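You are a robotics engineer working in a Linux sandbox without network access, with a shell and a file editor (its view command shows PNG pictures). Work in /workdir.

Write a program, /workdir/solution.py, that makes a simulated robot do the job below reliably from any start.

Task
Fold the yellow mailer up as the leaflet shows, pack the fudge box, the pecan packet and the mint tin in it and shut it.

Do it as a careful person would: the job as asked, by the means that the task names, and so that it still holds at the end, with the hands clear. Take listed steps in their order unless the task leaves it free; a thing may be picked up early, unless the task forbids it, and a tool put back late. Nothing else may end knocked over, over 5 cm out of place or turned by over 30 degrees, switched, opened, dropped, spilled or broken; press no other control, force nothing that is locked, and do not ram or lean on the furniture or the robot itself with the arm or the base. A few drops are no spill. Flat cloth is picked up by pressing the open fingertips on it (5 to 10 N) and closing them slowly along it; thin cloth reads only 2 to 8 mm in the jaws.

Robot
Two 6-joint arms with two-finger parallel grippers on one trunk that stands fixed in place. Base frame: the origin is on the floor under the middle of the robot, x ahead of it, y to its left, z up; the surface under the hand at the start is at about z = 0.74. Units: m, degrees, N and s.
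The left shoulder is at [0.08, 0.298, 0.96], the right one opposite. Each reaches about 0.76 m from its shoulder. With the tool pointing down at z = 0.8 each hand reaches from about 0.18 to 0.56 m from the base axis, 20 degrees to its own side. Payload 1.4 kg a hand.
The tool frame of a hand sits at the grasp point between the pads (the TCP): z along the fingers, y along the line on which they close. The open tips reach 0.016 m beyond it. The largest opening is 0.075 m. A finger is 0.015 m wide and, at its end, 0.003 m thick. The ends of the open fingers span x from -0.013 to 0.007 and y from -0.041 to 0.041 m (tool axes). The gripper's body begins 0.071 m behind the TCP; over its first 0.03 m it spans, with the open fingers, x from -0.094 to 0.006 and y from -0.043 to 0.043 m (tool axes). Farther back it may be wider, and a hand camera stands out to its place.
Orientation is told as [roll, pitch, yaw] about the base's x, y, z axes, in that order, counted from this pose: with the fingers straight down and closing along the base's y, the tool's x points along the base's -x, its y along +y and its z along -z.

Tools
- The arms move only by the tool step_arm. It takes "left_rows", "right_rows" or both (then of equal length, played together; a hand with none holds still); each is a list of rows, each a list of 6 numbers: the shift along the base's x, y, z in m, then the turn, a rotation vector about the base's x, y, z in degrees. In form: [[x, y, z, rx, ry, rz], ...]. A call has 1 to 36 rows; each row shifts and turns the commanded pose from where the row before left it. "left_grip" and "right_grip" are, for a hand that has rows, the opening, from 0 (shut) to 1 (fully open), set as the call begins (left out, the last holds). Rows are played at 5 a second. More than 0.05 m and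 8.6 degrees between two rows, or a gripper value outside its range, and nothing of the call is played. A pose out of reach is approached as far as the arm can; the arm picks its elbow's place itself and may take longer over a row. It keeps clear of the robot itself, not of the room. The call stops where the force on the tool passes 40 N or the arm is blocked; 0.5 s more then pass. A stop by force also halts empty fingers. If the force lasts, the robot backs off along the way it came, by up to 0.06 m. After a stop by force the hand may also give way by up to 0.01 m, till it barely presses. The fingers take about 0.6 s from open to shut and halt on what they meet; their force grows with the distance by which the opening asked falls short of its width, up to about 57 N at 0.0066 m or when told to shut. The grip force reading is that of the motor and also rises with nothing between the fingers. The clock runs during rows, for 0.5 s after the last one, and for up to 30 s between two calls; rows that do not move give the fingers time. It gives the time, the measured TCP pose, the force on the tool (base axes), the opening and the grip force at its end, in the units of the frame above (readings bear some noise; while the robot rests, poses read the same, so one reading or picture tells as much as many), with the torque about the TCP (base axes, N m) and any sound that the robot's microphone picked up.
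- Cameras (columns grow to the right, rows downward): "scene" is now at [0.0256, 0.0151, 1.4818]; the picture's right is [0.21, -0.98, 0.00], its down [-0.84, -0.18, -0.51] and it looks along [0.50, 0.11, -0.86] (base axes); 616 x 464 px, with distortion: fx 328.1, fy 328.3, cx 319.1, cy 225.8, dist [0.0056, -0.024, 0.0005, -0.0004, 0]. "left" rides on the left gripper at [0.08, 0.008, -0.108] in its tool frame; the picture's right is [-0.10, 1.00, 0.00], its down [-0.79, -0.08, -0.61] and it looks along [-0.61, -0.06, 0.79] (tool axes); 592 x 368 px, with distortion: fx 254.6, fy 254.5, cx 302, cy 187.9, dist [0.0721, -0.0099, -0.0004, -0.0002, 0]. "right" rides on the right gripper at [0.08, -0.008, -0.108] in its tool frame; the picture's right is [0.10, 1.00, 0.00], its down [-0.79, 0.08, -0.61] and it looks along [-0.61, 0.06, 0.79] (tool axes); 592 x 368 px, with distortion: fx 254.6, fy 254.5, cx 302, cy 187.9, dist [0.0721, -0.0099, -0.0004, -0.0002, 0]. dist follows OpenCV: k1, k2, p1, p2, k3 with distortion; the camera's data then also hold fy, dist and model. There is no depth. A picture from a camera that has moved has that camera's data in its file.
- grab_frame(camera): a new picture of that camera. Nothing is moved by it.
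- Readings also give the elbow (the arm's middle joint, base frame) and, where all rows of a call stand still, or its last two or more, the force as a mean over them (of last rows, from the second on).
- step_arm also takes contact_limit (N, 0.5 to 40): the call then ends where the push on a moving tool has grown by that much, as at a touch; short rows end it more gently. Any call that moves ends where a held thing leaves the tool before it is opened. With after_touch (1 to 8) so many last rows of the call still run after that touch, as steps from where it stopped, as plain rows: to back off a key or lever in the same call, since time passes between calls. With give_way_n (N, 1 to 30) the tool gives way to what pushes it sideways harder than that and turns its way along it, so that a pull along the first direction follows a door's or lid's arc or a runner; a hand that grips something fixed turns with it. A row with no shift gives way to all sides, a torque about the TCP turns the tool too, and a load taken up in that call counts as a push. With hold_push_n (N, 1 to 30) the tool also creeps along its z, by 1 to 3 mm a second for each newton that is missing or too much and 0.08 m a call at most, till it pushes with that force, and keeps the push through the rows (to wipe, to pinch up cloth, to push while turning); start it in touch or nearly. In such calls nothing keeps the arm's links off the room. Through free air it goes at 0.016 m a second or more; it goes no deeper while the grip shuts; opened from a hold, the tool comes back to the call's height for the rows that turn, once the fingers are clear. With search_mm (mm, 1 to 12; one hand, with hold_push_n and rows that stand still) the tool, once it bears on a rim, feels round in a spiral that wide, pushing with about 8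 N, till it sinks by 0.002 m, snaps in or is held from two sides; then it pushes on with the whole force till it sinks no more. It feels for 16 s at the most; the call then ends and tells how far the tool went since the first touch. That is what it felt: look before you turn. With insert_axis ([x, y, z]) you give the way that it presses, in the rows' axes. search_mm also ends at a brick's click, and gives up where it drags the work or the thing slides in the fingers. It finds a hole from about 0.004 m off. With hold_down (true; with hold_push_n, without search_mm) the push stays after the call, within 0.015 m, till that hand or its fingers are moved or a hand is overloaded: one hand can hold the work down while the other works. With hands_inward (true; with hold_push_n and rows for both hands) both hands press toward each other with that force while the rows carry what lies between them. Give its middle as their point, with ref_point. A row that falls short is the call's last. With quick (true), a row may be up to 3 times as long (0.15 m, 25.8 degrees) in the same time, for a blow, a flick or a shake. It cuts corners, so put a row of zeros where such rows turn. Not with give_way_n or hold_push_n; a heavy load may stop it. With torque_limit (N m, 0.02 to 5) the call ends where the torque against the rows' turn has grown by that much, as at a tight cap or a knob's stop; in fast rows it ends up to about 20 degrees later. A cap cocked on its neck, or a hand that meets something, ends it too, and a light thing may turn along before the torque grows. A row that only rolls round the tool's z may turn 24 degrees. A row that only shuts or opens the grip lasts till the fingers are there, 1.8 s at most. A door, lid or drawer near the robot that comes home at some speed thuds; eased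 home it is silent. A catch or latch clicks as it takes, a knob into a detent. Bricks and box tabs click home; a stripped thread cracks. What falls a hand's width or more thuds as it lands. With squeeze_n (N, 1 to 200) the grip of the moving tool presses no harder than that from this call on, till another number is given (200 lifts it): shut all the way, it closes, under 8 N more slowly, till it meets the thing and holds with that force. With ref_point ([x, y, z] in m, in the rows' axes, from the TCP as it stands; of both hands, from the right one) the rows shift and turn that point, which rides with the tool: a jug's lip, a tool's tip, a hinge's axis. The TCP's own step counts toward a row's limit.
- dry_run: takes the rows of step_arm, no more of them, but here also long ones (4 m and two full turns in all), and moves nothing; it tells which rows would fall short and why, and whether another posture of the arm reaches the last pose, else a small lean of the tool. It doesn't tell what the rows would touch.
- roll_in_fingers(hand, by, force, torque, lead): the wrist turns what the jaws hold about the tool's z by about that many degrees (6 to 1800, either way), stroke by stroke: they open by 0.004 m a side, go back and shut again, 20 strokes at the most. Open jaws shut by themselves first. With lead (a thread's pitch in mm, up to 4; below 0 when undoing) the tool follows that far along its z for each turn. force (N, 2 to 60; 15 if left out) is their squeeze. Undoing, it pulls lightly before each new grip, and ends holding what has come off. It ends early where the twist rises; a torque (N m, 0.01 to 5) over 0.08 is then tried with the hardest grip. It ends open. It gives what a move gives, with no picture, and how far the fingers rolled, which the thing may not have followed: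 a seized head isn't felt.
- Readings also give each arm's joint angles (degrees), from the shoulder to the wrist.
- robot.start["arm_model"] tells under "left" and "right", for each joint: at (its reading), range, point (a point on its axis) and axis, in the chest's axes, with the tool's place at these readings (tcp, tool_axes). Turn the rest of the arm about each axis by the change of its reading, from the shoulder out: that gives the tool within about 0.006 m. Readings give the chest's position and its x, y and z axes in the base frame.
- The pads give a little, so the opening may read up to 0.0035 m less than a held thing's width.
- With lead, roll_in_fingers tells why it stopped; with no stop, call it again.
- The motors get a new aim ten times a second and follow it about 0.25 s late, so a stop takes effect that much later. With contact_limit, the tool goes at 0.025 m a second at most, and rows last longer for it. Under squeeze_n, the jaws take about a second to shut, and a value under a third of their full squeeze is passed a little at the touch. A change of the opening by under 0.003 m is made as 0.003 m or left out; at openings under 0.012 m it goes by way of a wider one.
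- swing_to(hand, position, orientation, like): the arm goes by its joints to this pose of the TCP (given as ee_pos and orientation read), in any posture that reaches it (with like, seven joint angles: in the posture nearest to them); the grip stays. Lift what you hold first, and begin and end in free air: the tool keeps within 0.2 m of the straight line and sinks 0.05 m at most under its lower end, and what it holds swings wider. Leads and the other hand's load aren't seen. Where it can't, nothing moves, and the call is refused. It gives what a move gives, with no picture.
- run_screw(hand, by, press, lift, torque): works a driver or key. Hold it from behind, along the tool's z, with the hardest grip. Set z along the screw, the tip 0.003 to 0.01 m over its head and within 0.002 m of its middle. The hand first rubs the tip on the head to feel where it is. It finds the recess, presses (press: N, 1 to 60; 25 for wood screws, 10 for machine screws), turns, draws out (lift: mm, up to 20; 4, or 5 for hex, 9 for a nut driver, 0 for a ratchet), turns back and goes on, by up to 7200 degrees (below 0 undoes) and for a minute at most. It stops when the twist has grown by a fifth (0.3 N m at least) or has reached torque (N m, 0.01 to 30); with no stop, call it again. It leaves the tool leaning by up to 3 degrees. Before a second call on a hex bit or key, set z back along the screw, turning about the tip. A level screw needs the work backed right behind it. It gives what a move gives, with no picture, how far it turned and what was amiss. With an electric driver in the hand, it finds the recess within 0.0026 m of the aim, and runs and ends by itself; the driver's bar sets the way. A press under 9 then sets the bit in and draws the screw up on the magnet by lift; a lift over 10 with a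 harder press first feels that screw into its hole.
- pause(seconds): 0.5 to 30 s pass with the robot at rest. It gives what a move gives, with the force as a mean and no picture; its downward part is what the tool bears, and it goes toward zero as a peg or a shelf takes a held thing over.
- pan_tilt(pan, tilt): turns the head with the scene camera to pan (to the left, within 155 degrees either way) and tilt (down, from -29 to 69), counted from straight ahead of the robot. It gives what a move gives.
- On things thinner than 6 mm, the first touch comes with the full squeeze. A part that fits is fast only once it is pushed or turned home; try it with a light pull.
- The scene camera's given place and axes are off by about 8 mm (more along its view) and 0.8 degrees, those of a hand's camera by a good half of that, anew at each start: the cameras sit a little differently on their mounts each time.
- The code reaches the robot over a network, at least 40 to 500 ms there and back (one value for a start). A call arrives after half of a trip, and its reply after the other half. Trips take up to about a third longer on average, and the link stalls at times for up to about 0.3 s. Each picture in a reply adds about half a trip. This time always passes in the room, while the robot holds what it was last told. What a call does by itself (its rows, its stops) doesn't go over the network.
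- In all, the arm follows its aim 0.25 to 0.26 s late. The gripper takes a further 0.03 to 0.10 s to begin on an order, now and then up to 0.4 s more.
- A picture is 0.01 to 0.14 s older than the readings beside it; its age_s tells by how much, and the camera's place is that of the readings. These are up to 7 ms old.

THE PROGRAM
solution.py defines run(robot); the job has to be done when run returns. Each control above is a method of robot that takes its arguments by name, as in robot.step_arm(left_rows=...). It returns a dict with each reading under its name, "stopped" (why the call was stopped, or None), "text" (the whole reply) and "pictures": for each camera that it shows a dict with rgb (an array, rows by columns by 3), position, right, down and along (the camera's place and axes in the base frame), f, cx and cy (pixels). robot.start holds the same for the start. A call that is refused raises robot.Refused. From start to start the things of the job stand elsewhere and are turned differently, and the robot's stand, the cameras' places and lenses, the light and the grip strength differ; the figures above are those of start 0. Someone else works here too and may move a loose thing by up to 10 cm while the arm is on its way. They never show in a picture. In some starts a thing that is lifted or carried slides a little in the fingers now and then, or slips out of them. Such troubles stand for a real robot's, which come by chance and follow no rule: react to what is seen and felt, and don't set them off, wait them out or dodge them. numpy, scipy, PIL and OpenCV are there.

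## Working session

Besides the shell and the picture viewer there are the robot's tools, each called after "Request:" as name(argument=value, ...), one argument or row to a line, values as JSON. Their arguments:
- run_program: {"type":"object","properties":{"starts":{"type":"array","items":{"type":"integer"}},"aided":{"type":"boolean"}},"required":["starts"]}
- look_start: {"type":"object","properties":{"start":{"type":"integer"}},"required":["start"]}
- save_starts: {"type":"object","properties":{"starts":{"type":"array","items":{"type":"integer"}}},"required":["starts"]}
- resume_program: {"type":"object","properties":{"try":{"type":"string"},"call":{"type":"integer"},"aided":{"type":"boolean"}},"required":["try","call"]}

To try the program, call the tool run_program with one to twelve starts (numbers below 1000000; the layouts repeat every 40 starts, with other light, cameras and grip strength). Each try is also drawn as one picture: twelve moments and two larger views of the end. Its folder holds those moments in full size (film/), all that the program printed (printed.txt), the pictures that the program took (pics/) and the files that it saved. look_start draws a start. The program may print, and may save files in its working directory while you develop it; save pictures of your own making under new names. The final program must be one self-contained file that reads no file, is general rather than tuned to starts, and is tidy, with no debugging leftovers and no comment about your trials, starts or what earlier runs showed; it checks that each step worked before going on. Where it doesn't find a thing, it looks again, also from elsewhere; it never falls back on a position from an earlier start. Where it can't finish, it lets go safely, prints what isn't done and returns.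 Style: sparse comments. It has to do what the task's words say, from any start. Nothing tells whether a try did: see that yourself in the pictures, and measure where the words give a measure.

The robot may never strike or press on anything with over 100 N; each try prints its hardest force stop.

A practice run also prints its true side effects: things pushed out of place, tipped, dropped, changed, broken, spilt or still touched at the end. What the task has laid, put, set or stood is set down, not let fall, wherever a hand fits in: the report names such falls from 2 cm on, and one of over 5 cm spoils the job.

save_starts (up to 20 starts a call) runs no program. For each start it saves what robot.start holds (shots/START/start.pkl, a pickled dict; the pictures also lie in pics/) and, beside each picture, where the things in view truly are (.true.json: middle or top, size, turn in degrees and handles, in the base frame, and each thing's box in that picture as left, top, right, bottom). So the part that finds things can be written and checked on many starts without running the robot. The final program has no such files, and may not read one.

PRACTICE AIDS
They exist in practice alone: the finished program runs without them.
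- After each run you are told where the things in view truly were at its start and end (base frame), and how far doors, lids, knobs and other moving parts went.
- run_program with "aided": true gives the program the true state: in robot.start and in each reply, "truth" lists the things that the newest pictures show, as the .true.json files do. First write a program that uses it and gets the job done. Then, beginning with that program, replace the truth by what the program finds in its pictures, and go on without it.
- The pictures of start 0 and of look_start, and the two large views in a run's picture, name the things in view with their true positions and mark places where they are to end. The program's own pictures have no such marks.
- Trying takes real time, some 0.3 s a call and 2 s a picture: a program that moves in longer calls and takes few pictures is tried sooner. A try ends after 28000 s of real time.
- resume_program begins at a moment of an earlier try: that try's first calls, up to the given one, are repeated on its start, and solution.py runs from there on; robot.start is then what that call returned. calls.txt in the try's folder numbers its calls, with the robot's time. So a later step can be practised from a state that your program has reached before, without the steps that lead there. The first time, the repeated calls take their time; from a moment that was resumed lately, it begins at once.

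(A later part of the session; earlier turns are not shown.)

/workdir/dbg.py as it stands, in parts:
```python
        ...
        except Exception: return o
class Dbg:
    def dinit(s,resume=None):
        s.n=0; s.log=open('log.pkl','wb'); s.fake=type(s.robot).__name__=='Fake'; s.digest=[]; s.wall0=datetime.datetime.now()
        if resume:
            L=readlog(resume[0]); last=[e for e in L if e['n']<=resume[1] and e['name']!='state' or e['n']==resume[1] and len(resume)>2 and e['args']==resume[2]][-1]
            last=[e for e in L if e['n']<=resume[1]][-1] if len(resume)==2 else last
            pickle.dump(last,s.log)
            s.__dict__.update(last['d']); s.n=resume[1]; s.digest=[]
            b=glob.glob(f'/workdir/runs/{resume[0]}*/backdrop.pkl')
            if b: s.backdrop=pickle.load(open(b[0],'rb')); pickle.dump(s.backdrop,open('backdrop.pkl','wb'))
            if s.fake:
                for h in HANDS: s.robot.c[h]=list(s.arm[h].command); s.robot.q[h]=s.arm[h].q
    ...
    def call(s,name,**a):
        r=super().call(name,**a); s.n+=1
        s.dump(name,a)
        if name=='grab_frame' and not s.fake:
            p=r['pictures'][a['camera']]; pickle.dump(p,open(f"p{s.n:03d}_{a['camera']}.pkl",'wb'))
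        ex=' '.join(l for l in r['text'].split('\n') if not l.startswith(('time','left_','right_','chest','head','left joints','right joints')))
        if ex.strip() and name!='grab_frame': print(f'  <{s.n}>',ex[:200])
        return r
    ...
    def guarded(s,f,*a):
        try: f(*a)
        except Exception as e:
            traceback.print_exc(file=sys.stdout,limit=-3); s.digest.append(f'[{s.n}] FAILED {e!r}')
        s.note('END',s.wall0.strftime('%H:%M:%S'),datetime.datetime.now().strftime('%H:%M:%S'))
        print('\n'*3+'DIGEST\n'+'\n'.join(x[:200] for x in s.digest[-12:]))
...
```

```bash
cd /workdir && cat sight.py pack.py dev.py fake.py
```

```text
from see import *

VANTAGES = (55, 90, 180, .13), (75, 150, 120, .1), (55, 135, 230, .11), (70, 110, 70, .11), (40, 80, 170, .14)


def apart(shape, t, yaw):
    """How far, in mm, the mailer's flaps lie from where that place and turn would have them."""
    return np.linalg.norm(shape.t - t) / MM + 2 * abs(wrap(shape.yaw - yaw))


def hand_axes(back, camera):
    """Tool axes from the direction fingertip to wrist and the side on which the camera is to be."""
    z = -unit(back)
    x = unit(camera - z * (z @ camera))
    return np.array([x, np.cross(z, x), z]).T


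def slope(elevation, azimuth):
    return np.array([cos(elevation) * cos(azimuth), cos(elevation) * sin(azimuth), sin(elevation)])


class Sight(Body):
    """Keeps the mailer's frame (t, R), and fits the arms and cameras to pictures of the flat blank."""

    def __init__(self, robot):
        super().__init__(robot)
        self.start = {key: robot.start[key] for key in ('arm_model', 'chest axes', 'chest position')}
        self.error = {h: np.zeros(18) for h in HANDS}
        self.scene_error, self.backdrop = (np.zeros(3), np.eye(3)), 0
        self.angles, self.doubts = dict.fromkeys(PANELS, 0.), {}

    def mount(self, hand, error):
        """A hand camera's place and axes, seen from the fingertips."""
        s = -SIGN[hand]
        along = unit([-.609, -.06 * s, .791])
        right = unit(np.cross([-.787, -.078 * s, -.612], along))
        return [.08, .0078 * s, -.1083] - TIP + error[12:15], rotation(error[15:]) @ np.array([right, np.cross(along, right), along]).T

    def look(self, camera):
        return self.view(camera, self.call('grab_frame', camera=camera)['pictures'][camera])

    def view(self, camera, picture):
        view = View(picture)
        if camera == 'scene':
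            view.p, view.R = view.p + self.scene_error[0], self.scene_error[1] @ view.R
            view.hidden |= self.backdrop
            for hand in HANDS:
                (tip, R), elbow = self.felt(hand), np.array(self.reply[hand + '_elbow'])
                view.hide_hand(tip, R, self.reply[hand + '_grip_width'], 4)
                for limb in ((self.arm[hand].real.points[0], elbow, .075), (elbow, tip + R @ [-.04, 0, -.25], .07), (tip + R @ [-.04, 0, -.13], tip + R @ [-.06, 0, -.22], .08),
                             (tip + R @ [0, 0, -.128], tip + R @ [.083, 0, -.128], .028)):
                    view.hide_limb(*limb)
            return view
        arm = self.arm[camera]
        place, axes = self.mount(camera, np.zeros(18))
        view.q = arm.read.solve(view.p - view.R @ axes.T @ place, view.R @ axes.T, arm.joints(self.reply), .1)[0]
        view.tip, view.tool = arm.place(view.q)
        place, axes = self.mount(camera, self.error[camera])
        view.p, view.R = view.tip + view.tool @ place, view.tool @ axes
        return view

    def note_backdrop(self, view, leaflet):
        """Keeps which pixels tell nothing of the mailer: the robot's chest, and yellow things beyond the work."""
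        x, y = np.meshgrid(*map(np.arange, view.hidden.shape[::-1]))
        ground = view.on_plane(np.stack([x, y], -1), TABLE).reshape(*x.shape, 3)
        beyond = ((ground - leaflet[0]) @ unit(np.cross(leaflet[1] - leaflet[0], Z)) > .008) | (abs(ground[..., 1]) > .58)
        self.backdrop = cv2.dilate(np.uint8(beyond & (view.share > .33)), np.ones((5, 5))) | (ground[..., 0] < .21)

    def away(self, *hands):
        self.play({h: self.swing(h, np.array([.25, -SIGN[h] * .45, 1.]), turn(Y, -20) @ DOWN) for h in hands or HANDS})

    def vantage(self, hand, target, back, camera, distance):
        """A pose from which the hand's camera sees the target past the fingertips."""
        R = hand_axes(back, camera)
        tip = target - distance * R @ unit([-.082, 0, .124])
        return tip, R

    def shoot(self, hand):
        view, width = self.look(hand), self.reply[hand + '_grip_width']
        corners = [np.array([.0065, s * (width / 2 + .001), 0]) for s in ((-1, 1) if width > .01 else (0,))]
        tips = [(corner, view.apex(view.project(view.tip + view.tool @ corner))) for corner in corners]
        view.hide_hand(view.tip, view.tool, width)
        t, yaw, _ = find_blank(view, self.t, 48, self.yaw() + np.arange(-8, 9, 2))
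        R = turn(Z, yaw)
        if place_camera(view, t, R) >= 80:
            return dict(hand=hand, q=view.q, p=R.T @ (view.p - t), R=R.T @ view.R, lens=(view.K, view.dist), tips=[tip for tip in tips if tip[1] is not None])

    def yaw(self):
        return np.degrees(np.arctan2(self.R[1, 0], self.R[0, 0]))

    def adjust(self, shots, seen_from_above):
        """Fits the arms' errors and the blank's place to the hand cameras' shots."""
        spread = np.r_[[.035] * 6, [.003] * 3, [.009] * 3, [.007] * 3, [.008] * 3]
        lens = View.__new__(View)

        def unpack(x):
            return dict(zip(HANDS, x[:36].reshape(2, 18) * spread)), seen_from_above.t + np.r_[.02 * x[36:38], 0], turn(Z, seen_from_above.yaw + 3 * x[38])

        def residuals(x):
            errors, t, R = unpack(x)
            chains, parts = {h: Chain(self.start, h, errors[h][:12]) for h in HANDS}, [x / 1.5]
            for shot in shots:
                tip, tool = chains[shot['hand']].forward(shot['q'])[:2]
                (lens.p, lens.R), (lens.K, lens.dist) = self.mount(shot['hand'], errors[shot['hand']]), shot['lens']
                seen = R @ shot['R'] @ lens.R.T
                parts += [(t + R @ shot['p'] - seen @ lens.p - tip) / .002, rotvec(seen @ tool.T) / .008]
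                parts += [(lens.project(corner) - pixel) / .7 for corner, pixel in shot['tips']]
            return np.concatenate(parts)
        self.error, self.t, self.R = unpack(least_squares(residuals, np.zeros(39), 5))
        for h in HANDS:
            self.arm[h].real = Chain(self.start, h, self.error[h][:12])

    def survey(self):
        """Finds the flat blank and the leaflet from above, then fits both arms and all cameras to the blank."""
        self.away()
        scene = self.look('scene')
        t, yaw, share = find_blank(scene, (.42, 0), 320, range(0, 360, 4))
        if share < .65:
            raise Trouble('the flat mailer is not in sight')
        self.find_leaflet(scene)
        blank, shots = Shape(scene, t, yaw, self.angles).fitted(self.angles, {}), []
        self.t, self.R = blank.t, turn(Z, blank.yaw)
        for hand in HANDS:
            s = -SIGN[hand]
            for elevation, azimuth, camera, distance in VANTAGES:
                for pull in (0, .04, .08, .12):
                    target = self.t + self.R @ [0, .02, 0] + pull * unit((self.arm[hand].real.points[0] - self.t) * [1, 1, 0])
                    try:
                        self.play({hand: self.swing(hand, *self.vantage(hand, target, slope(elevation, s * azimuth), slope(0, s * camera), distance))}, 3, **{hand + '_grip': 1})
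                    except OutOfReach:
                        continue
                    shot = self.shoot(hand)
                    if apart(find_mailer(self.look('scene'), blank.t, blank.yaw, self.angles, {})[0], blank.t, blank.yaw) > 12:
                        raise Moved('the mailer has moved')
                    if shot:
                        shots.append(shot)
                        self.adjust(shots, blank)
                    break
            self.away(hand)
            if sum(shot['hand'] == hand for shot in shots) < 2:
                raise Trouble(f'the {hand} camera does not see the mailer')
        scene = self.look('scene')
        if apart(find_mailer(scene, blank.t, blank.yaw, self.angles, {})[0], blank.t, blank.yaw) > 4:
            raise Moved('the mailer has moved')
        place_camera(scene, self.t, self.R, (.01, .025))
        self.scene_error = scene.p - scene.told[0], scene.R @ scene.told[1].T
        self.find_leaflet(scene)

    def find_leaflet(self, scene):
        score, foot = find_leaflet(scene)
        if score < .8:
            raise Trouble('the leaflet is not in sight')
        self.foot, self.leaflet, self.edge = foot, foot[:, 0].min(), foot[:, 0].mean() - .46
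        self.note_backdrop(scene, foot)

    def expect(self, panel, angle, doubt=3):
        self.angles[panel], self.doubts[panel] = angle, doubt

    def locate(self):
        """Finds the mailer and the angles of its doubtful panels from above; tells how far it is from where it was thought to be."""
        shape, share = find_mailer(self.look('scene'), self.t, self.yaw(), self.angles, self.doubts)
        self.seen(shape, share)
        if share < .6:
            raise Trouble('the mailer does not look as it should')
        moved = apart(shape, self.t, self.yaw())
        self.t, self.R = shape.t, turn(Z, shape.yaw)
        self.angles.update({name: shape.angles[name] for name, doubt in self.doubts.items() if doubt > 5})
        self.doubts = {name: min(doubt, 10) for name, doubt in self.doubts.items()}
        return moved
from steps import *

LEAN = 33


def grasp(middle, yaw, lean):
    """The grip across an item whose underside has this middle; the hand leans along it, toward yaw."""
    along = slope(0, yaw)
    return middle + (.006 + .0065 * abs(sin(lean))) * Z - .005 * sin(lean) * along, hand_axes(Z * cos(lean) + along * sin(lean), along)


class Packer(Folder):
    def views(self):
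        yield self.look('scene')
        for x, y in ((.27, .42), (.3, .25), (.52, .33)):
            for hand in HANDS:
                pose = self.vantage(hand, np.array([x, -SIGN[hand] * y, TABLE]), Z, -X if x > .4 else SIGN[hand] * -Y, .2)
                if self.arm[hand].margin([pose]) > 0:
                    self.play({hand: self.swing(hand, *pose)}, 2, **{hand + '_grip': 1})
                    view = self.look(hand)
                    self.away(hand)
                    yield view

    def spot(self, *names):
        """Where these items lie on the table: the middle of the underside and the turn."""
        found = {}
        for view in self.views():
            for name in set(names) - set(found):
                reach = (self.leaflet - .1) / 2 / MM
                _, middle, yaw = find_item(view, name, (.13 + MM * reach, 0), (reach, 600), range(0, 180, 12), 3)
                score, middle, yaw = find_item(view, name, middle, 6, yaw + np.arange(-10, 11, 2), 1)
                self.seen_item(name, score, middle, yaw)
                if score > 1.15:
                    found[name] = middle, yaw
            if len(found) == len(names):
                self.items.update(found)
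                return
        raise Trouble(f'the {min(set(names) - set(found))} is not in sight')

    def grasp_room(self, hand, middle, yaw, lean):
        tip, R = grasp(middle, yaw, lean)
        return self.arm[hand].margin([(tip, R), (tip + .035 * Z, R), (tip - .06 * R[:, 2] + .02 * Z, R)])

    def plan_grasp(self, name, leans):
        middle, yaw = self.items[name]
        hands = HANDS if middle[1] > 0 else HANDS[::-1]
        for hand in hands[:1 + (abs(middle[1]) < .1)]:
            for lean in leans:
                room, best = max((self.grasp_room(hand, middle, a, lean), a) for a in (yaw, yaw + 180))
                if room > (3 if lean != LEAN else 6):
                    return hand, best, lean

    def pick(self, name, hand, yaw, lean):
        middle = self.items[name][0]
        tip, R = grasp(middle, yaw, lean)
        self.hover(hand, tip, R, .075, .02 * Z - .06 * R[:, 2])
        self.move(hand, (None,))
        score, middle, yaw = find_item(self.look(hand), name, middle, 20, yaw + np.arange(-10, 11, 2), 1)
        self.seen_item(name, score, middle, yaw)
        if score < 1:
            raise Moved(f'the {name} is not where it was')
        tip, R = grasp(middle, yaw, lean)
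        self.move(hand, (tip - .03 * R[:, 2], R), (tip,), step=.02, hold=1)
        self.move(hand, (None,), grip=0, squeeze_n=15, hold=6)
        self.say('grip', hand)
        self.check_load(hand, name)
        self.loaded = True
        self.move(hand, (tip + .032 * Z,), step=.02)

    def check_load(self, hand, name):
        if abs(self.width(hand) - MM * ITEMS[name][1]) > .006:
            raise Trouble(f'the {name} is not in the fingers')

    def set_down(self, hand, name, middle, yaw, lean):
        tip, R = grasp(middle, yaw, lean)
        self.move(hand, (tip + .01 * Z, R), (tip - .002 * Z,), (None, None, -2 * Z), step=.01, hold=1)
        self.say('set', hand)
        self.check_load(hand, name)
        if self.tip(hand)[2] > tip[2] + .009:
            return False
        self.loaded = False
        self.move(hand, (tip, R, 0 * Z), grip=(ITEMS[name][1] + 16) / 75, squeeze_n=200, hold=3)
        return True

    def clearance(self, middle):
        """How far a place is beyond the room that the flat blank needs where it lies and where it is turned."""
        if self.angles['front'] > 25:
            return np.linalg.norm(middle - self.t) - .25
        blank = self.t + self.outline() @ self.R.T
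        return min(np.linalg.norm(middle[:2] - (.38, 0)) - .36, np.linalg.norm((blank - middle)[:, :2], axis=1).min() - .09)

    def berth(self, name, hand, lean):
        """A free place at that hand's side, where it can set the item down now and take it for packing later."""
        others = np.array([middle for other, (middle, _) in self.items.items() if other != name] + [np.zeros(3)])
        places = [np.array([x, -SIGN[hand] * y, TABLE]) for x in np.arange(self.edge + .06, min(self.leaflet - .07, .55), .02) for y in np.arange(.3, .47, .02)]
        places = [p for p in places if np.linalg.norm(others - p, axis=1).min() > .105]
        places.sort(key=lambda p: np.linalg.norm(p - self.items[name][0]) - 8 * min(self.clearance(p), .02))
        for room in (12, 4):
            for place in places:
                for yaw in 180 + SIGN[hand] * np.array([20, 45]):
                    if self.grasp_room(hand, place, yaw, LEAN) > 14 and self.grasp_room(hand, place, yaw, lean) > room:
                        return place, yaw
        raise Trouble(f'there is no room for the {name}')

    def rake(self, name):
        """Draws an item that no hand can grip to where one can."""
        middle, yaw = self.items[name]
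        hand = LEFT if middle[1] > 0 else RIGHT
        way = (self.arm[hand].real.points[0] + .36 * X - middle) * [1, 1, 0]
        heading = np.degrees(np.arctan2(way[1], way[0]))
        half = MM * min(ITEMS[name][0] / max(abs(cos(heading - yaw)), .01), ITEMS[name][1] / max(abs(sin(heading - yaw)), .01)) / 2
        for lean in (0, 20, 30, 40, 50, 56):
            start = middle - unit(way) * (half + .014 + .014 * np.tan(np.radians(lean))) + .005 * Z
            end = start + unit(way) * min(.11, np.linalg.norm(way) + .015)
            for camera in (90, -90):
                R = hand_axes(slope(90 - lean, heading), slope(0, heading + camera))
                if start[0] < self.leaflet - .01 and self.arm[hand].margin([(start, R), (start + .04 * Z, R), (end, R)]) > 3:
                    self.hover(hand, start, R, 0, .08 * Z + .05 * unit(way))
                    self.move(hand, (start + .04 * Z, R), (start,), (end,), step=.01, hold=1)
                    self.say('raked', hand)
                    self.lift(hand, .02 * Z - .008 * unit(way), .08 * Z)
                    return self.away(hand)
        raise Trouble(f'the {name} is out of reach')

    def park(self, name):
        for _ in range(4):
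            plan = self.plan_grasp(name, (0, 12, 24, -15, -30))
            if plan:
                break
            self.rake(name)
            self.spot(name)
        else:
            raise Trouble(f'the {name} is out of reach')
        hand, _, lean = plan
        place, yaw = self.berth(name, hand, lean)
        self.pick(name, *plan)
        self.play({hand: self.glide(hand, *grasp(place + .032 * Z, yaw, lean))})
        if not self.set_down(hand, name, place, yaw, lean):
            raise Trouble(f'the {name} does not come down')
        self.lift(hand, .08 * Z)
        self.away(hand)
        self.items[name] = place, yaw

    def clear_table(self):
        self.locate()
        self.spot(*ITEMS)
        for name in sorted(ITEMS, key=lambda name: self.clearance(self.items[name][0])):
            middle = self.items[name][0]
            if self.clearance(middle) < -.01 and self.clearance(self.berth(name, LEFT if middle[1] > 0 else RIGHT, 0)[0]) > self.clearance(middle) + .02:
                self.park(name)

    def pack(self, name, floor):
        """Lays an item into the box, on what lies there, with its underside so many mm above the table."""
        self.spot(name)
        if not self.plan_grasp(name, [LEAN]):
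            self.park(name)
            self.spot(name)
        plan = self.plan_grasp(name, [LEAN])
        if not plan:
            raise Trouble(f'the {name} does not lie as it should')
        hand = plan[0]
        self.pick(name, *plan)
        self.locate()

        def at(x, y, z):
            return grasp(self.point(hand, x, y, z), self.yaw() - 90, LEAN)
        self.play({hand: self.glide(hand, *at(240, -20, 32))})
        self.move(hand, at(170, -20, 38), at(150, -20, 82), at(20, -20, 82), at(0, -5, 82))
        self.move(hand, at(0, 4, 78), step=.01, hold=1)
        self.say('over', hand)
        self.look(hand)
        if not self.set_down(hand, name, self.point(hand, 0, 4, floor), self.yaw() - 90, LEAN):
            raise Trouble(f'the {name} does not come down')
        self.move(hand, at(0, 0, floor + 30), at(0, -20, 90), at(160, -30, 110), step=.025)
        self.away(hand)
        del self.items[name]
import numpy as np, time, json, pickle, os
from scipy.spatial.transform import Rotation as Rot
np.set_printoptions(precision=4,suppress=True,linewidth=200)
R0=np.diag([-1.,1,-1])
H=('left','right')
def ori2R(o): return Rot.from_euler('xyz',o,degrees=True).as_matrix()@R0
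def R2ori(R): return Rot.from_matrix(R@R0).as_euler('xyz',degrees=True)
def rv(R): return Rot.from_matrix(R).as_rotvec(degrees=True)
def rot(axis,deg): return Rot.from_rotvec(np.array(axis,float)/np.linalg.norm(axis)*np.radians(deg)).as_matrix()
X,Y,Z=np.eye(3)
TIP=np.array([-0.002,0,0.016])
SH={'front wall':'F','back wall':'B','left front ear':'lfe','right front ear':'rfe','left back ear':'lbe','right back ear':'rbe','left outer wall':'lo','left wall top':'lt','left inner wall':'li','right outer wall':'ro','right wall top':'rt','right inner wall':'ri','lid':'L','left lid wing':'lw','right lid wing':'rw','tuck flap':'T'}
def tsum(r):
    s=''
    T={t['name']:t for t in r.get('truth',[])}
    m=T.get('yellow mailer')
    if m: s+=f"M{m['centre']} y{m['yaw']:.0f} t{m['tilt']} "
    if m:
        c=np.array(m['centre']); Rm=rot(Z,m['yaw'])
        for side,sg in (('left',-1),('right',1)):
            for w,e in (('back',1),('front',-1)):
                t=T.get(f'yellow mailer {side} {w} ear')
                if t and f'yellow mailer {w} wall' not in T:
                    a=Rm.T@t['axis']*-sg*e; T[f'yellow mailer {w} wall']=dict(now=np.degrees(np.arctan2(a[2],e*a[1])))
            t=T.get(f'yellow mailer {side} inner wall'); o=T.get(f'yellow mailer {side} outer wall')
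            if t and o and f'yellow mailer {side} wall top' not in T:
                d=Rm.T@(np.array(t['centre'])-t['pivot']); T[f'yellow mailer {side} wall top']=dict(now=(np.degrees(np.arctan2(d[2],sg*d[0]))-t['now']-o['now']+90)%360-90)
    for n,k in SH.items():
        t=T.get('yellow mailer '+n)
        if t and abs(t['now'])>=1: s+=f"{k}={t['now']:.{1 if k[1:] in ('o','t','i') and t['now']>60 else 0}f} "
    return s
from kin import *
def readlog(d):
    import glob
    f=open(glob.glob(f'/workdir/runs/{d}*/log.pkl')[0],'rb'); o=[]
    while True:
        try: o.append(pickle.load(f))
        except EOFError: return o
class Bot:
    def __init__(s,robot,resume=None):
        s.r=robot; s.last=robot.start; s.n=0
        s.cmd={h:s.pose(h) for h in H}
        s.log=open('log.pkl','wb')
        if resume:
            for e in readlog(resume[0]):
                if e['n']<=resume[1]: s.cmd=e['cmd']; s.K=e['K']; s.n=e['n']; s.last=e['r']; pickle.dump(e,s.log)
            s.n=resume[1]
        else: s.K={h:Kin(robot.start,h) for h in H}; s.rec(None)
    def rec(s,args):
        pickle.dump(dict(n=s.n,cmd=s.cmd,K=s.K,args=args,r={k:v for k,v in s.last.items() if k!='pictures'}),s.log); s.log.flush()
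    def q(s,h): return np.radians(np.array(s.last[h+'_joint angles'])[J])
    def pose(s,h): return [np.array(s.last[h+'_ee_pos']),ori2R(s.last[h+'_orientation'])]
    def tip(s,h,t=TIP):
        p,R=s.pose(h); return p+R@t
    def ctip(s,h,t=TIP):
        p,R=s.cmd[h]; return p+R@t
    def show(s,tag,hs=H):
        r=s.last
        o=f"[{s.n}] {tag} "
        for h in hs:
            o+=f"{h[0]}tip{np.round(s.tip(h)*1000,1)} d{np.round((s.ctip(h)-s.tip(h))*1000,1)} F{r[h+'_force']} "
        ex=[l for l in r['text'].split('\n') if not l.startswith(('time','left_','right_','chest','head','left joints','right joints'))]
        print(o,'|',tsum(r),'|',' '.join(ex)[:130])
    def path(s,tag='',step=.03,rstep=7,**kw):
        # kw[h]=list of (tip,R) waypoints
        hs=[h for h in H if h in kw]
        W={h:kw.pop(h) for h in hs}
        for h in hs:
            if isinstance(W[h],tuple): W[h]=[W[h]]
        rows={h:[] for h in hs}
        cur={h:[s.ctip(h),s.cmd[h][1]] for h in hs}
        poses={h:[] for h in hs}
        for i in range(max(len(W[h]) for h in hs)):
            n=1;tg={}
            for h in hs:
                p,R=W[h][min(i,len(W[h])-1)]
                p=cur[h][0] if p is None else np.array(p,float); R=cur[h][1] if R is None else R
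                tg[h]=(p,R)
                n=max(n,int(np.ceil(np.linalg.norm(p-cur[h][0])/step)),int(np.ceil(np.linalg.norm(rv(R@cur[h][1].T))/rstep)))
            for h in hs:
                p,R=tg[h]; w=rv(R@cur[h][1].T)
                for k in range(1,n+1):
                    Rk=Rot.from_rotvec(w*k/n,degrees=True).as_matrix()@cur[h][1]
                    poses[h].append((cur[h][0]+(p-cur[h][0])*k/n-Rk@TIP,Rk))
                cur[h]=[p,R]
        N=len(poses[hs[0]])
        for h in hs:
            q=s.q(h)
            for p,R in poses[h]:
                q,e=s.K[h].ik(p,R,q)
                if e>1e-3: raise RuntimeError(f'unreachable {tag} {h} {p} {np.degrees(q)}')
        for a in range(0,N,36):
            args=dict(kw); prev={h:[s.cmd[h]]+poses[h][a:a+36] for h in hs}
            for h in hs:
                rr=[]
                for p,R in poses[h][a:a+36]:
                    rr.append([float(x) for x in list(p-s.cmd[h][0])+list(rv(R@s.cmd[h][1].T))]); s.cmd[h]=[p,R]
                args[h+'_rows']=rr
            s.last=s.r.step_arm(**args); s.n+=1
            if s.last['stopped']:
                import re
                k=int(re.search(r'row (\d+)',s.last['stopped']).group(1))
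                for h in hs:
                    (p0,Ra),(p1,Rb)=prev[h][k-1],prev[h][k]; d=p1-p0
                    if d@d>1e-10:
                        u=(s.pose(h)[0]-p0)@d/(d@d); s.cmd[h]=[p0+u*d,Rot.from_rotvec(rv(Rb@Ra.T)*np.clip(u,0,1),degrees=True).as_matrix()@Ra]
                    else: s.cmd[h]=[p0,Ra]
                s.rec(args); break
            s.rec(args)
        s.show(tag,hs)
        return s.last
    def settle(s,h,p,R=None,it=2,tag='settle'):
        for i in range(it):
            e=np.array(p)-s.tip(h)
            Rc=s.cmd[h][1]
            if R is not None: Rc=R@s.pose(h)[1].T@Rc
            if np.linalg.norm(e)<.001: break
            s.path(tag,**{h:(s.ctip(h)+e,Rc)})
    def pic(s,c):
        r=s.r.grab_frame(camera=c); s.n+=1
        if 'truth' in r: print(f'[{s.n}] pic',c,tsum(r))
        return r['pictures'][c]
    def pause(s,t):
        s.last=s.r.pause(seconds=t); s.n+=1; s.rec('pause'); s.show('pause',())
import pickle,numpy as np,json,glob
from dev import *
class Fake:
    fake=True
    class Refused(Exception): pass
    def __init__(s,start=0):
        s.n=start; s.start=pickle.load(open(f'/workdir/shots/{start}/start.pkl','rb')); s.last=dict(s.start)
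        s.K={h:Kin(s.start,h) for h in H}; s.q={h:s.K[h].q0.copy() for h in H}
        s.c={h:list(s.K[h].fk(s.q[h])) for h in H}; s.t=0; s.T={}; import core; s.C={h:core.Chain(s.start,h) for h in H}
        for f in glob.glob(f'/workdir/shots/{start}/pics/*.true.json'):
            for t in json.load(open(f))['things']: s.T[t['name']]=t
    def rep(s):
        r=dict(s.last); r['stopped']=None; r['text']='click'; r['time']=s.t
        for h in H:
            p,R=s.K[h].fk(s.q[h]); r[h+'_ee_pos']=list(p); r[h+'_orientation']=list(R2ori(R))
            a=np.zeros(7); a[J]=np.degrees(s.q[h]); r[h+'_joint angles']=list(a)
        s.last=r; return r
    def step_arm(s,**k):
        for h in H:
            if h+'_grip' in k:
                assert 0<=k[h+'_grip']<=1
                s.last[h+'_grip_width']=max(.003,.075*k[h+'_grip']); s.last[h+'_gripper_force']=5
            for row in k.get(h+'_rows',[]):
                s.c[h]=[s.c[h][0]+row[:3],Rot.from_rotvec(row[3:],degrees=True).as_matrix()@s.c[h][1]]
                s.q[h]=s.C[h].solve(s.c[h][0]+s.c[h][1]@TIP,s.c[h][1],s.q[h])[0]
        s.t+=.5+.2*max(len(k.get(h+'_rows',[])) for h in H)
        return s.rep()
    def grab_frame(s,camera): return dict(pictures={camera:s.start['pictures'][camera]},text='')
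    def pause(s,seconds): s.t+=seconds; return s.rep()
    def pan_tilt(s,**k): return s.rep()
def blind(start,quiet=True):
    """The whole job with perfect, made-up perception: finds reach and code errors."""
    import job,pack,sight,dbg,io,contextlib,os
    from core import np,turn,Z
    f=Fake(start); os.chdir('/workdir/tmp')
    class B(dbg.Dbg,job.Job):
        def survey(s):
            s.away(); m=f.T['yellow mailer']; s.t,s.R=np.array([*m['centre'][:2],.74]),turn(Z,m['yaw'])
            x=FOOT[start]; s.foot=np.array([[x,-.1,.74],[x,.28,.74]]); s.leaflet=x-.02; s.edge=x-.46
            s.items={n:(np.array([*f.T[n]['centre'][:2],.74]),f.T[n]['yaw']) for n in pack.ITEMS if n in f.T}
        def locate(s): return 0
        def look(s,c): return None
        def spot(s,*n): pass
        def check_load(s,*a): pass
        def side_look(s,*a): return True
        def say(s,*a): pass
        def rake(s,n):
            super().rake(n); m,y=s.items[n]; w=(np.array([.42,np.sign(m[1])*.3,.74])-m); s.items[n]=m+w*min(1,.09/np.linalg.norm(w)),y; s.digest.append('rake '+n)
        def park(s,n): super().park(n); s.digest.append(f'park {n[:4]} {s.items[n][0][:2].round(2)}')
        def lead(s,w): super().lead(w); s.digest.append('lead')
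    pack.find_item=lambda v,n,m,r,yaws,*a:(2,m,np.mean(yaws))
    b=B(f); b.dinit(); o=io.StringIO()
    with contextlib.redirect_stdout(o): b.guarded(b.work)
    if not quiet: print('\n'.join(l for l in o.getvalue().split('\n') if 'click' not in l))
    print(start,f'{f.t:.0f}s',b.n,'; '.join(x[:130] for x in b.digest if 'END' not in x))
FOOT=dict(enumerate([.72,.72,.7,.75,.69,.72,.73,.78,.7,.72,.74,.62,.76,.76,.7,.74,.72,.68,.68,.68,.7,.76,.7,.75,.74,.81,.76,.72,.74,.68,.66,.7,.64,.66,.69,.79,.68,.72,.7,.62]))
if __name__=='__main__':
    import sys
    a=[int(x) for x in sys.argv[1:]] or range(40)
    for n in a: blind(n,len(a)>1)
```

```bash
cd /workdir && python3 - <<'E'
import re
s=open('dbg.py').read()
s=s.replace("class Dbg:\n","_out=[None]\nimport builtins\ndef print(*a,**k):\n    builtins.print(*a,file=_out[0] or sys.stdout,flush=True)\nclass Dbg:\n")
s=s.replace("s.digest=[]; s.wall0=datetime.datetime.now()","s.digest=[]; s.wall0=datetime.datetime.now()\n        if not s.fake: _out[0]=open('dbg.txt','w')")
s=s.replace("        if ex.strip() and name!='grab_frame'","        ex=re.sub(r'(?i)[^.]*stops so far.*','',ex)\n        if ex.strip() and name!='grab_frame'")
s=s.replace("traceback.print_exc(file=sys.stdout,limit=-3)","traceback.print_exc(file=_out[0] or sys.stdout,limit=-3)")
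s=s.replace("print('\\n'*3+'DIGEST\\n'+'\\n'.join(x[:200] for x in s.digest[-12:]))","builtins.print('DIGEST\\n'+'\\n'.join(x[:170] for x in s.digest[-8:]))")
open('dbg.py','w').write(s)
E
grep -n "stops so far" -i runs/085_start0/printed.txt | head -3 | cut -c1-400; ls runs/085_start0 | head -30; grep -v "^  <" runs/085_start0/printed.txt | sed -n '/fold_ears left/,$p' | cut -c1-260
```

```text
17:  <66> stops so far: 1, the hardest at 40 N stopped in row 4 (left hand): the force on the tool passed its limit at 40 N (the readings are from after the stop); the commanded pose is now the measured one
19:  <67> stops so far: 1, the hardest at 40 N
20:  <68> stops so far: 1, the hardest at 40 N
backdrop.pkl
calls.txt
film
film.png
log.pkl
p003_scene.pkl
p005_left.pkl
p006_scene.pkl
p008_left.pkl
p009_scene.pkl
p011_left.pkl
p012_scene.pkl
p014_left.pkl
p015_scene.pkl
p017_left.pkl
p018_scene.pkl
p021_right.pkl
p022_scene.pkl
p024_right.pkl
p025_scene.pkl
p027_right.pkl
p028_scene.pkl
p030_right.pkl
p031_scene.pkl
p033_right.pkl
p034_scene.pkl
p036_scene.pkl
p037_scene.pkl
p038_scene.pkl
p041_right.pkl
[146] 309s STEP fold_ears left
[148] see q0.96 err(-1.7,-3.7,-0.8) moved 2/-1 rbe~-1 B~66 | M[0.417, 0.013, 0.741] y-103 t0 F=70 B=67 lfe=-1 rfe=-2 rt=1 rw=1 
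[150] pinched r[64 -66 45] e[1 0 0] F[1 -1 1] w2.7/57  | M[0.417, 0.014, 0.742] y-103 t0 F=71 B=67 lfe=-1 rfe=-2 lbe=-1 rt=1 rw=1 
[153] see q0.97 err(-1.3,0.2,0.5) moved 6/-0 rbe~-1 B~65 | M[0.394, -0.013, 0.741] y-92 t0 F=87 B=64 lfe=-1 rfe=-2 rbe=-3 rt=1 rw=1 
[153] held r[63 -60 47] e[-3 0 1] F[0 2 4] w2.7/57  | M[0.394, -0.013, 0.741] y-92 t0 F=87 B=64 lfe=-1 rfe=-2 rbe=-3 rt=1 rw=1 
[157] caught l[-197 -32 3] e[4 5 -4] F[-2 -2 20] w65.9/12  | M[0.394, -0.013, 0.742] y-91 t0 F=87 B=64 lfe=-1 rfe=-2 lbe=-1 rbe=-3 rt=1 
[158] rolled l[-188 -32 26] e[3 5 -5] F[0 -1 15] w62.0/9  | M[0.393, -0.013, 0.742] y-91 t0 F=87 B=64 lfe=-1 rfe=-2 lbe=-1 rbe=-3 lt=1 li=38 rt=1 
[161] caught l[-200 -32 4] e[6 5 -4] F[-1 -1 13] w61.6/9  | M[0.393, -0.012, 0.742] y-91 t0 F=87 B=64 lfe=-1 rfe=-2 lbe=-1 rbe=-3 lt=-4 li=8 rt=1 
[162] rolled l[-188 -32 26] e[5 5 -6] F[-1 -2 16] w61.6/9  | M[0.393, -0.012, 0.742] y-91 t0 F=87 B=64 lfe=-1 rfe=-2 lbe=-1 rbe=-3 li=40 rt=1 
[164] spanned l[-226 -32 88] e[2 1 2] F[1 2 1] w74.5/0  | M[0.393, -0.012, 0.742] y-91 t0 F=87 B=64 lfe=-1 rfe=-2 rbe=-3 li=12 rt=1 
[165] see q0.98 err(0.3,-0.1,-0.1) moved 1/0 rbe~-1 B~64 | M[0.393, -0.012, 0.742] y-91 t0 F=87 B=64 lfe=-1 rfe=-2 rbe=-3 li=12 rt=1 
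[167] behind l[-134 77 7] e[10 2 0] F[-3 -1 3] w0.0/20  | M[0.392, -0.012, 0.741] y-91 t0 F=87 B=64 lfe=-1 rfe=-2 lbe=-1 rbe=-3 li=12 rt=1 lw=1 
[168] 90 l[-100 26 22] e[6 5 9] F[-1 2 -1] w0.0/20  | M[0.391, -0.012, 0.741] y-91 t0 F=87 B=68 lfe=-1 rfe=-2 lbe=86 li=12 lw=1 
[169] swept l[-65 37 22] e[2 6 3] F[-1 -2 2] w0.0/19  | M[0.391, -0.012, 0.741] y-91 t0 F=87 B=61 lfe=-1 rfe=-2 lbe=144 lw=1 
[170] out l[-162 22 88] e[2 -4 2] F[1 0 -1] w0.0/20  | M[0.391, -0.012, 0.741] y-91 t0 F=87 B=61 lfe=-1 rfe=-2 lbe=74 rbe=-3 li=12 lw=1 
[171] see q0.97 err(-0.1,-0.1,0.7) moved 2/1 rbe~-1 B~61 | M[0.391, -0.012, 0.741] y-91 t0 F=87 B=61 lfe=-1 rfe=-2 lbe=74 rbe=-3 li=12 lw=1 
[173] behind l[-124 -81 14] e[0 7 3] F[-1 0 1] w0.0/20  | M[0.391, -0.012, 0.741] y-91 t0 F=87 B=61 lfe=-1 rfe=-2 lbe=74 rbe=-3 li=12 
[174] 90 l[-97 -20 18] e[3 -1 1] F[-1 -1 1] w0.0/20  | M[0.391, -0.013, 0.741] y-91 t0 F=87 B=61 lfe=88 rfe=-2 lbe=74 rbe=-3 li=12 
[175] swept l[-63 -32 16] e[1 -2 3] F[0 2 0] w0.0/20  | M[0.391, -0.013, 0.741] y-91 t0 F=87 B=61 lfe=151 rfe=-2 lbe=74 rbe=-3 li=12 
[176] out l[-160 -15 89] e[0 -3 1] F[0 0 -1] w0.0/20  | M[0.391, -0.013, 0.741] y-91 t0 F=87 B=61 lfe=78 rfe=-2 lbe=74 rbe=-3 li=12 lw=1 
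[177] 374s STEP fold_ears right
[177] let go r[63 -60 46] e[-5 2 1] F[0 0 6] w2.7/57  | M[0.391, -0.013, 0.741] y-91 t0 F=87 B=61 lfe=78 rfe=-2 lbe=74 rbe=-3 rw=1 
[182] see q0.97 err(0.0,-1.6,0.2) moved 2/-0 rbe~2 B~61 | M[0.391, -0.013, 0.741] y-91 t0 F=73 lfe=78 rfe=-2 li=12 
[184] see q0.97 err(1.2,-3.0,0.8) moved 2/1 rbe~3 B~59 | M[0.391, -0.013, 0.741] y-91 t0 F=73 B=61 lfe=78 rfe=-2 lbe=74 li=12 lw=1 
[186] pinched l[-63 -62 45] e[-1 -2 1] F[-1 -1 0] w2.3/57  | M[0.392, -0.015, 0.742] y-91 t1 F=74 B=60 lfe=78 rfe=-2 lbe=74 li=12 lw=1 
[189] see q0.96 err(0.2,-0.7,-0.0) moved 3/0 rbe~4 B~61 | M[0.392, -0.011, 0.741] y-91 t0 F=88 B=61 lfe=78 rfe=-2 lbe=74 li=12 lw=1 
[189] held l[-66 -55 45] e[1 -2 3] F[-1 0 5] w2.3/57  | M[0.392, -0.011, 0.741] y-91 t0 F=88 B=61 lfe=78 rfe=-2 lbe=74 li=12 lw=1 
[193] caught r[198 -33 3] e[-4 6 -3] F[2 -2 17] w69.0/11  | M[0.392, -0.011, 0.742] y-91 t0 F=88 B=61 lfe=78 rfe=-2 lbe=74 rbe=-3 li=12 ri=1 
[194] rolled r[190 -32 27] e[-4 5 -5] F[2 -1 15] w61.2/13  | M[0.392, -0.01, 0.742] y-91 t0 F=88 B=61 lfe=78 rfe=-2 lbe=74 rbe=-3 li=12 rt=2 ri=38 
[197] caught r[200 -33 3] e[-7 6 -3] F[2 -1 13] w62.8/7  | M[0.392, -0.011, 0.742] y-91 t0 F=88 B=61 lfe=78 rfe=-2 lbe=74 rbe=-3 li=12 rt=-3 ri=9 
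[198] rolled r[190 -32 27] e[-6 5 -6] F[2 -2 17] w61.6/6  | M[0.392, -0.011, 0.742] y-91 t0 F=88 B=61 lfe=78 rfe=-2 lbe=74 rbe=-3 li=12 ri=44 
[200] spanned r[227 -31 90] e[-1 -1 0] F[-2 2 -1] w74.9/0  | M[0.392, -0.011, 0.742] y-91 t0 F=88 B=60 lfe=78 rfe=-2 lbe=74 li=12 rt=-1 ri=16 
[201] see q0.97 err(-1.8,-0.9,-0.2) moved 2/-0 rbe~4 B~60 | M[0.392, -0.011, 0.742] y-91 t0 F=88 B=60 lfe=78 rfe=-2 lbe=74 li=12 rt=-1 ri=16 
[203] behind r[125 79 6] e[-1 0 -1] F[0 0 0] w0.0/44  | M[0.392, -0.011, 0.742] y-91 t0 F=88 B=60 lfe=78 lbe=74 rt=-1 ri=16 rw=1 
[204] 90 r[97 28 27] e[-3 5 5] F[1 2 -1] w0.0/43  | M[0.392, -0.011, 0.742] y-92 t0 F=88 B=64 lfe=78 rfe=-1 lbe=74 rbe=94 rt=-1 ri=16 rw=1 
[205] swept r[63 38 25] e[0 6 0] F[1 -2 1] w0.0/44  | M[0.392, -0.011, 0.741] y-92 t0 F=88 B=59 lfe=77 rfe=-1 lbe=74 rbe=145 rt=-1 rw=1 
[206] out r[160 21 89] e[0 -3 1] F[0 0 0] w0.0/44  | M[0.392, -0.011, 0.741] y-92 t0 F=88 B=59 lfe=77 rfe=-1 lbe=74 rbe=74 rt=-1 ri=16 rw=1 
[207] see q0.97 err(-0.3,-1.0,0.6) moved 1/-0 B~59 | M[0.392, -0.011, 0.741] y-92 t0 F=88 B=59 lfe=77 rfe=-1 lbe=74 rbe=74 rt=-1 ri=16 rw=1 
[209] behind r[124 -80 15] e[0 5 2] F[0 1 1] w0.0/44  | M[0.392, -0.011, 0.741] y-92 t0 F=88 B=59 lfe=77 rfe=-1 lbe=74 rbe=74 li=12 rt=-1 ri=16 
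[210] 90 r[98 -20 17] e[-4 -1 1] F[2 -1 0] w0.0/44  | M[0.393, -0.01, 0.742] y-91 t0 F=88 B=59 lfe=77 rfe=88 lbe=74 rbe=74 rt=-2 ri=14 
[211] swept r[63 -30 17] e[-1 -4 1] F[0 2 -1] w0.0/44  | M[0.393, -0.01, 0.741] y-91 t0 F=88 B=59 lfe=77 rfe=148 lbe=74 rbe=74 rt=-2 ri=14 
[212] out r[159 -16 89] e[1 -2 1] F[-1 0 -1] w0.0/44  | M[0.393, -0.01, 0.741] y-91 t0 F=88 B=59 lfe=77 rfe=76 lbe=74 rbe=74 rt=-2 ri=14 rw=1 
[212] 444s STEP fold_sides
[213] see q0.97 err(-0.4,-0.9,0.1) moved 1/1 B~59 | M[0.393, -0.01, 0.741] y-91 t0 F=88 B=59 lfe=77 rfe=76 lbe=74 rbe=74 li=12 rt=-2 ri=14 
[215] under r[196 -19 21] e[1 6 2] F[1 0 -1] w44.5/0  | M[0.393, -0.01, 0.741] y-91 t0 F=88 B=59 lfe=77 rfe=76 lbe=74 rbe=74 li=12 ri=16 
[216] stood r[109 -22 51] e[-17 0 0] F[3 0 2] w44.9/2  | M[0.393, -0.009, 0.741] y-91 t0 F=88 B=62 lfe=77 rfe=76 lbe=74 rbe=66 li=12 ro=11 rt=87.6 ri=36 
[217] 453s TROUBLE fold_sides stopped in row 1 (right hand): the force on the tool passed its limit at 40 N (the readings are from after the stop); the commanded pose is now the measured one stand>pinch>move>play
Traceback (most recent call last):
  File "/workdir/steps.py", line 170, in pinch
    self.move(hand, (tip,), grip=0, squeeze_n=squeeze, step=.003, hold=4 + (squeeze < 200))
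    ~~~~~~~~~^^^^^^^^^^^^^^^^^^^^^^^^^^^^^^^^^^^^^^^^^^^^^^^^^^^^^^^^^^^^^^^^^^^^^^^^^^^^^^
  File "/workdir/core.py", line 204, in move
    return self.play({hand: self.trace(hand, waypoints, step)}, hold, **{(f'{hand}_grip' if k == 'grip' else k): v for k, v in options.items()})
           ~~~~~~~~~^^^^^^^^^^^^^^^^^^^^^^^^^^^^^^^^^^^^^^^^^^^^^^^^^^^^^^^^^^^^^^^^^^^^^^^^^^^^^^^^^^^^^^^^^^^^^^^^^^^^^^^^^^^^^^^^^^^^^^^^^^^^
  File "/workdir/core.py", line 256, in play
    raise Trouble(self.reply['stopped'] or 'a move fell short')
core.Trouble: stopped in row 1 (right hand): the force on the tool passed its limit at 40 N (the readings are from after the stop); the commanded pose is now the measured one
[217] 453s END 00:29:43 00:37:30



DIGEST
[66] 121s TROUBLE raise_wall stopped in row 4 (left hand): the force on the tool passed its limit at 40 N (the readings are from after the stop); the commanded pose is now the measured one lead>take>s
[122] see q0.93 err(0.6,-7.2,1.9) 
[217] 453s TROUBLE fold_sides stopped in row 1 (right hand): the force on the tool passed its limit at 40 N (the readings are from after the stop); the commanded pose is now the measured one stand>pin
[217] FAILED Trouble('stopped in row 1 (right hand): the force on the tool passed its limit at 40 N (the readings are from after the stop); the commanded pose is now the measured one')
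[217] 453s END 00:29:43 00:37:30 | M[0.396, -0.005, 0.742] y-90 t0 F=88 B=61 lfe=77 rfe=59 lbe=74 rbe=75 li=12 rt=96.5 ri=15 
```

```bash
cd /workdir && ls runs/085_start0/film runs/085_start4/film; ls runs/055*/; grep -n "stood\|under" runs/055*/printed.txt | cut -c1-250; cat mont.py | head -40
```

```text
runs/085_start0/film:
00_0s.png
01_30s.png
02_60s.png
03_89s.png
04_130s.png
05_196s.png
06_247s.png
07_283s.png
08_320s.png
09_378s.png
10_414s.png
11_453s.png

runs/085_start4/film:
00_0s.png
01_11s.png
02_30s.png
03_38s.png
04_52s.png
05_67s.png
06_78s.png
07_93s.png
08_112s.png
09_137s.png
10_170s.png
11_191s.png
calls.txt
film
film.png
log.pkl
p172_scene.pkl
p181_scene.pkl
p191_scene.pkl
p192_left.pkl
p195_scene.pkl
p196_left.pkl
pics
printed.txt
solution.py
1:[165] under r[198 -28 22] e[-1 3 1] F[1 1 0] w44.5/0  | M[0.393, -0.007, 0.741] y-91 t0 F=87 B=55 lfe=79 rfe=76 lbe=73 rbe=76 lt=-1 li=14 ri=16 
2:[166] stood r[100 -23 51] e[-8 -2 0] F[3 -2 2] w44.5/1  | M[0.393, -0.005, 0.741] y-91 t0 F=87 B=56 lfe=79 rfe=86 lbe=73 rbe=76 lt=-1 li=14 ro=67 rt=3 ri=21 
9:[183] under l[-216 -31 5] e[0 6 1] F[-2 1 0] w0.0/44  | M[0.394, -0.002, 0.741] y-90 t0 F=86 B=89 lfe=79 rfe=90 lbe=73 rbe=90 lt=2 li=17 ro=90 rw=1 
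10:[184] stood l[-90 -23 90] e[0 -2 -2] F[-1 -2 3] w0.0/44  | M[0.394, -0.002, 0.741] y-90 t0 F=86 B=79 lfe=90 rfe=90 lbe=90 rbe=90 lo=90 lt=5 li=22 ro=90 rw=1 
import sys,glob
from PIL import Image,ImageDraw
# usage: mont.py out cols scale files...
out,cols,sc=sys.argv[1],int(sys.argv[2]),float(sys.argv[3])
fs=sys.argv[4:]
ims=[]
for f in fs:
    m=Image.open(f).convert('RGB')
    if f.endswith('left.png') or f.endswith('right.png'): m=m.rotate(180)
    m=m.resize((int(m.width*sc),int(m.height*sc)),Image.LANCZOS)
    ImageDraw.Draw(m).text((3,3),f.split('/')[-1],fill=(0,255,0)); ims.append(m)
w=max(m.width for m in ims);h=max(m.height for m in ims)
W=Image.new('RGB',(w*cols,h*((len(ims)+cols-1)//cols)))
for i,m in enumerate(ims): W.paste(m,((i%cols)*w,(i//cols)*h))
W.save(out)
```

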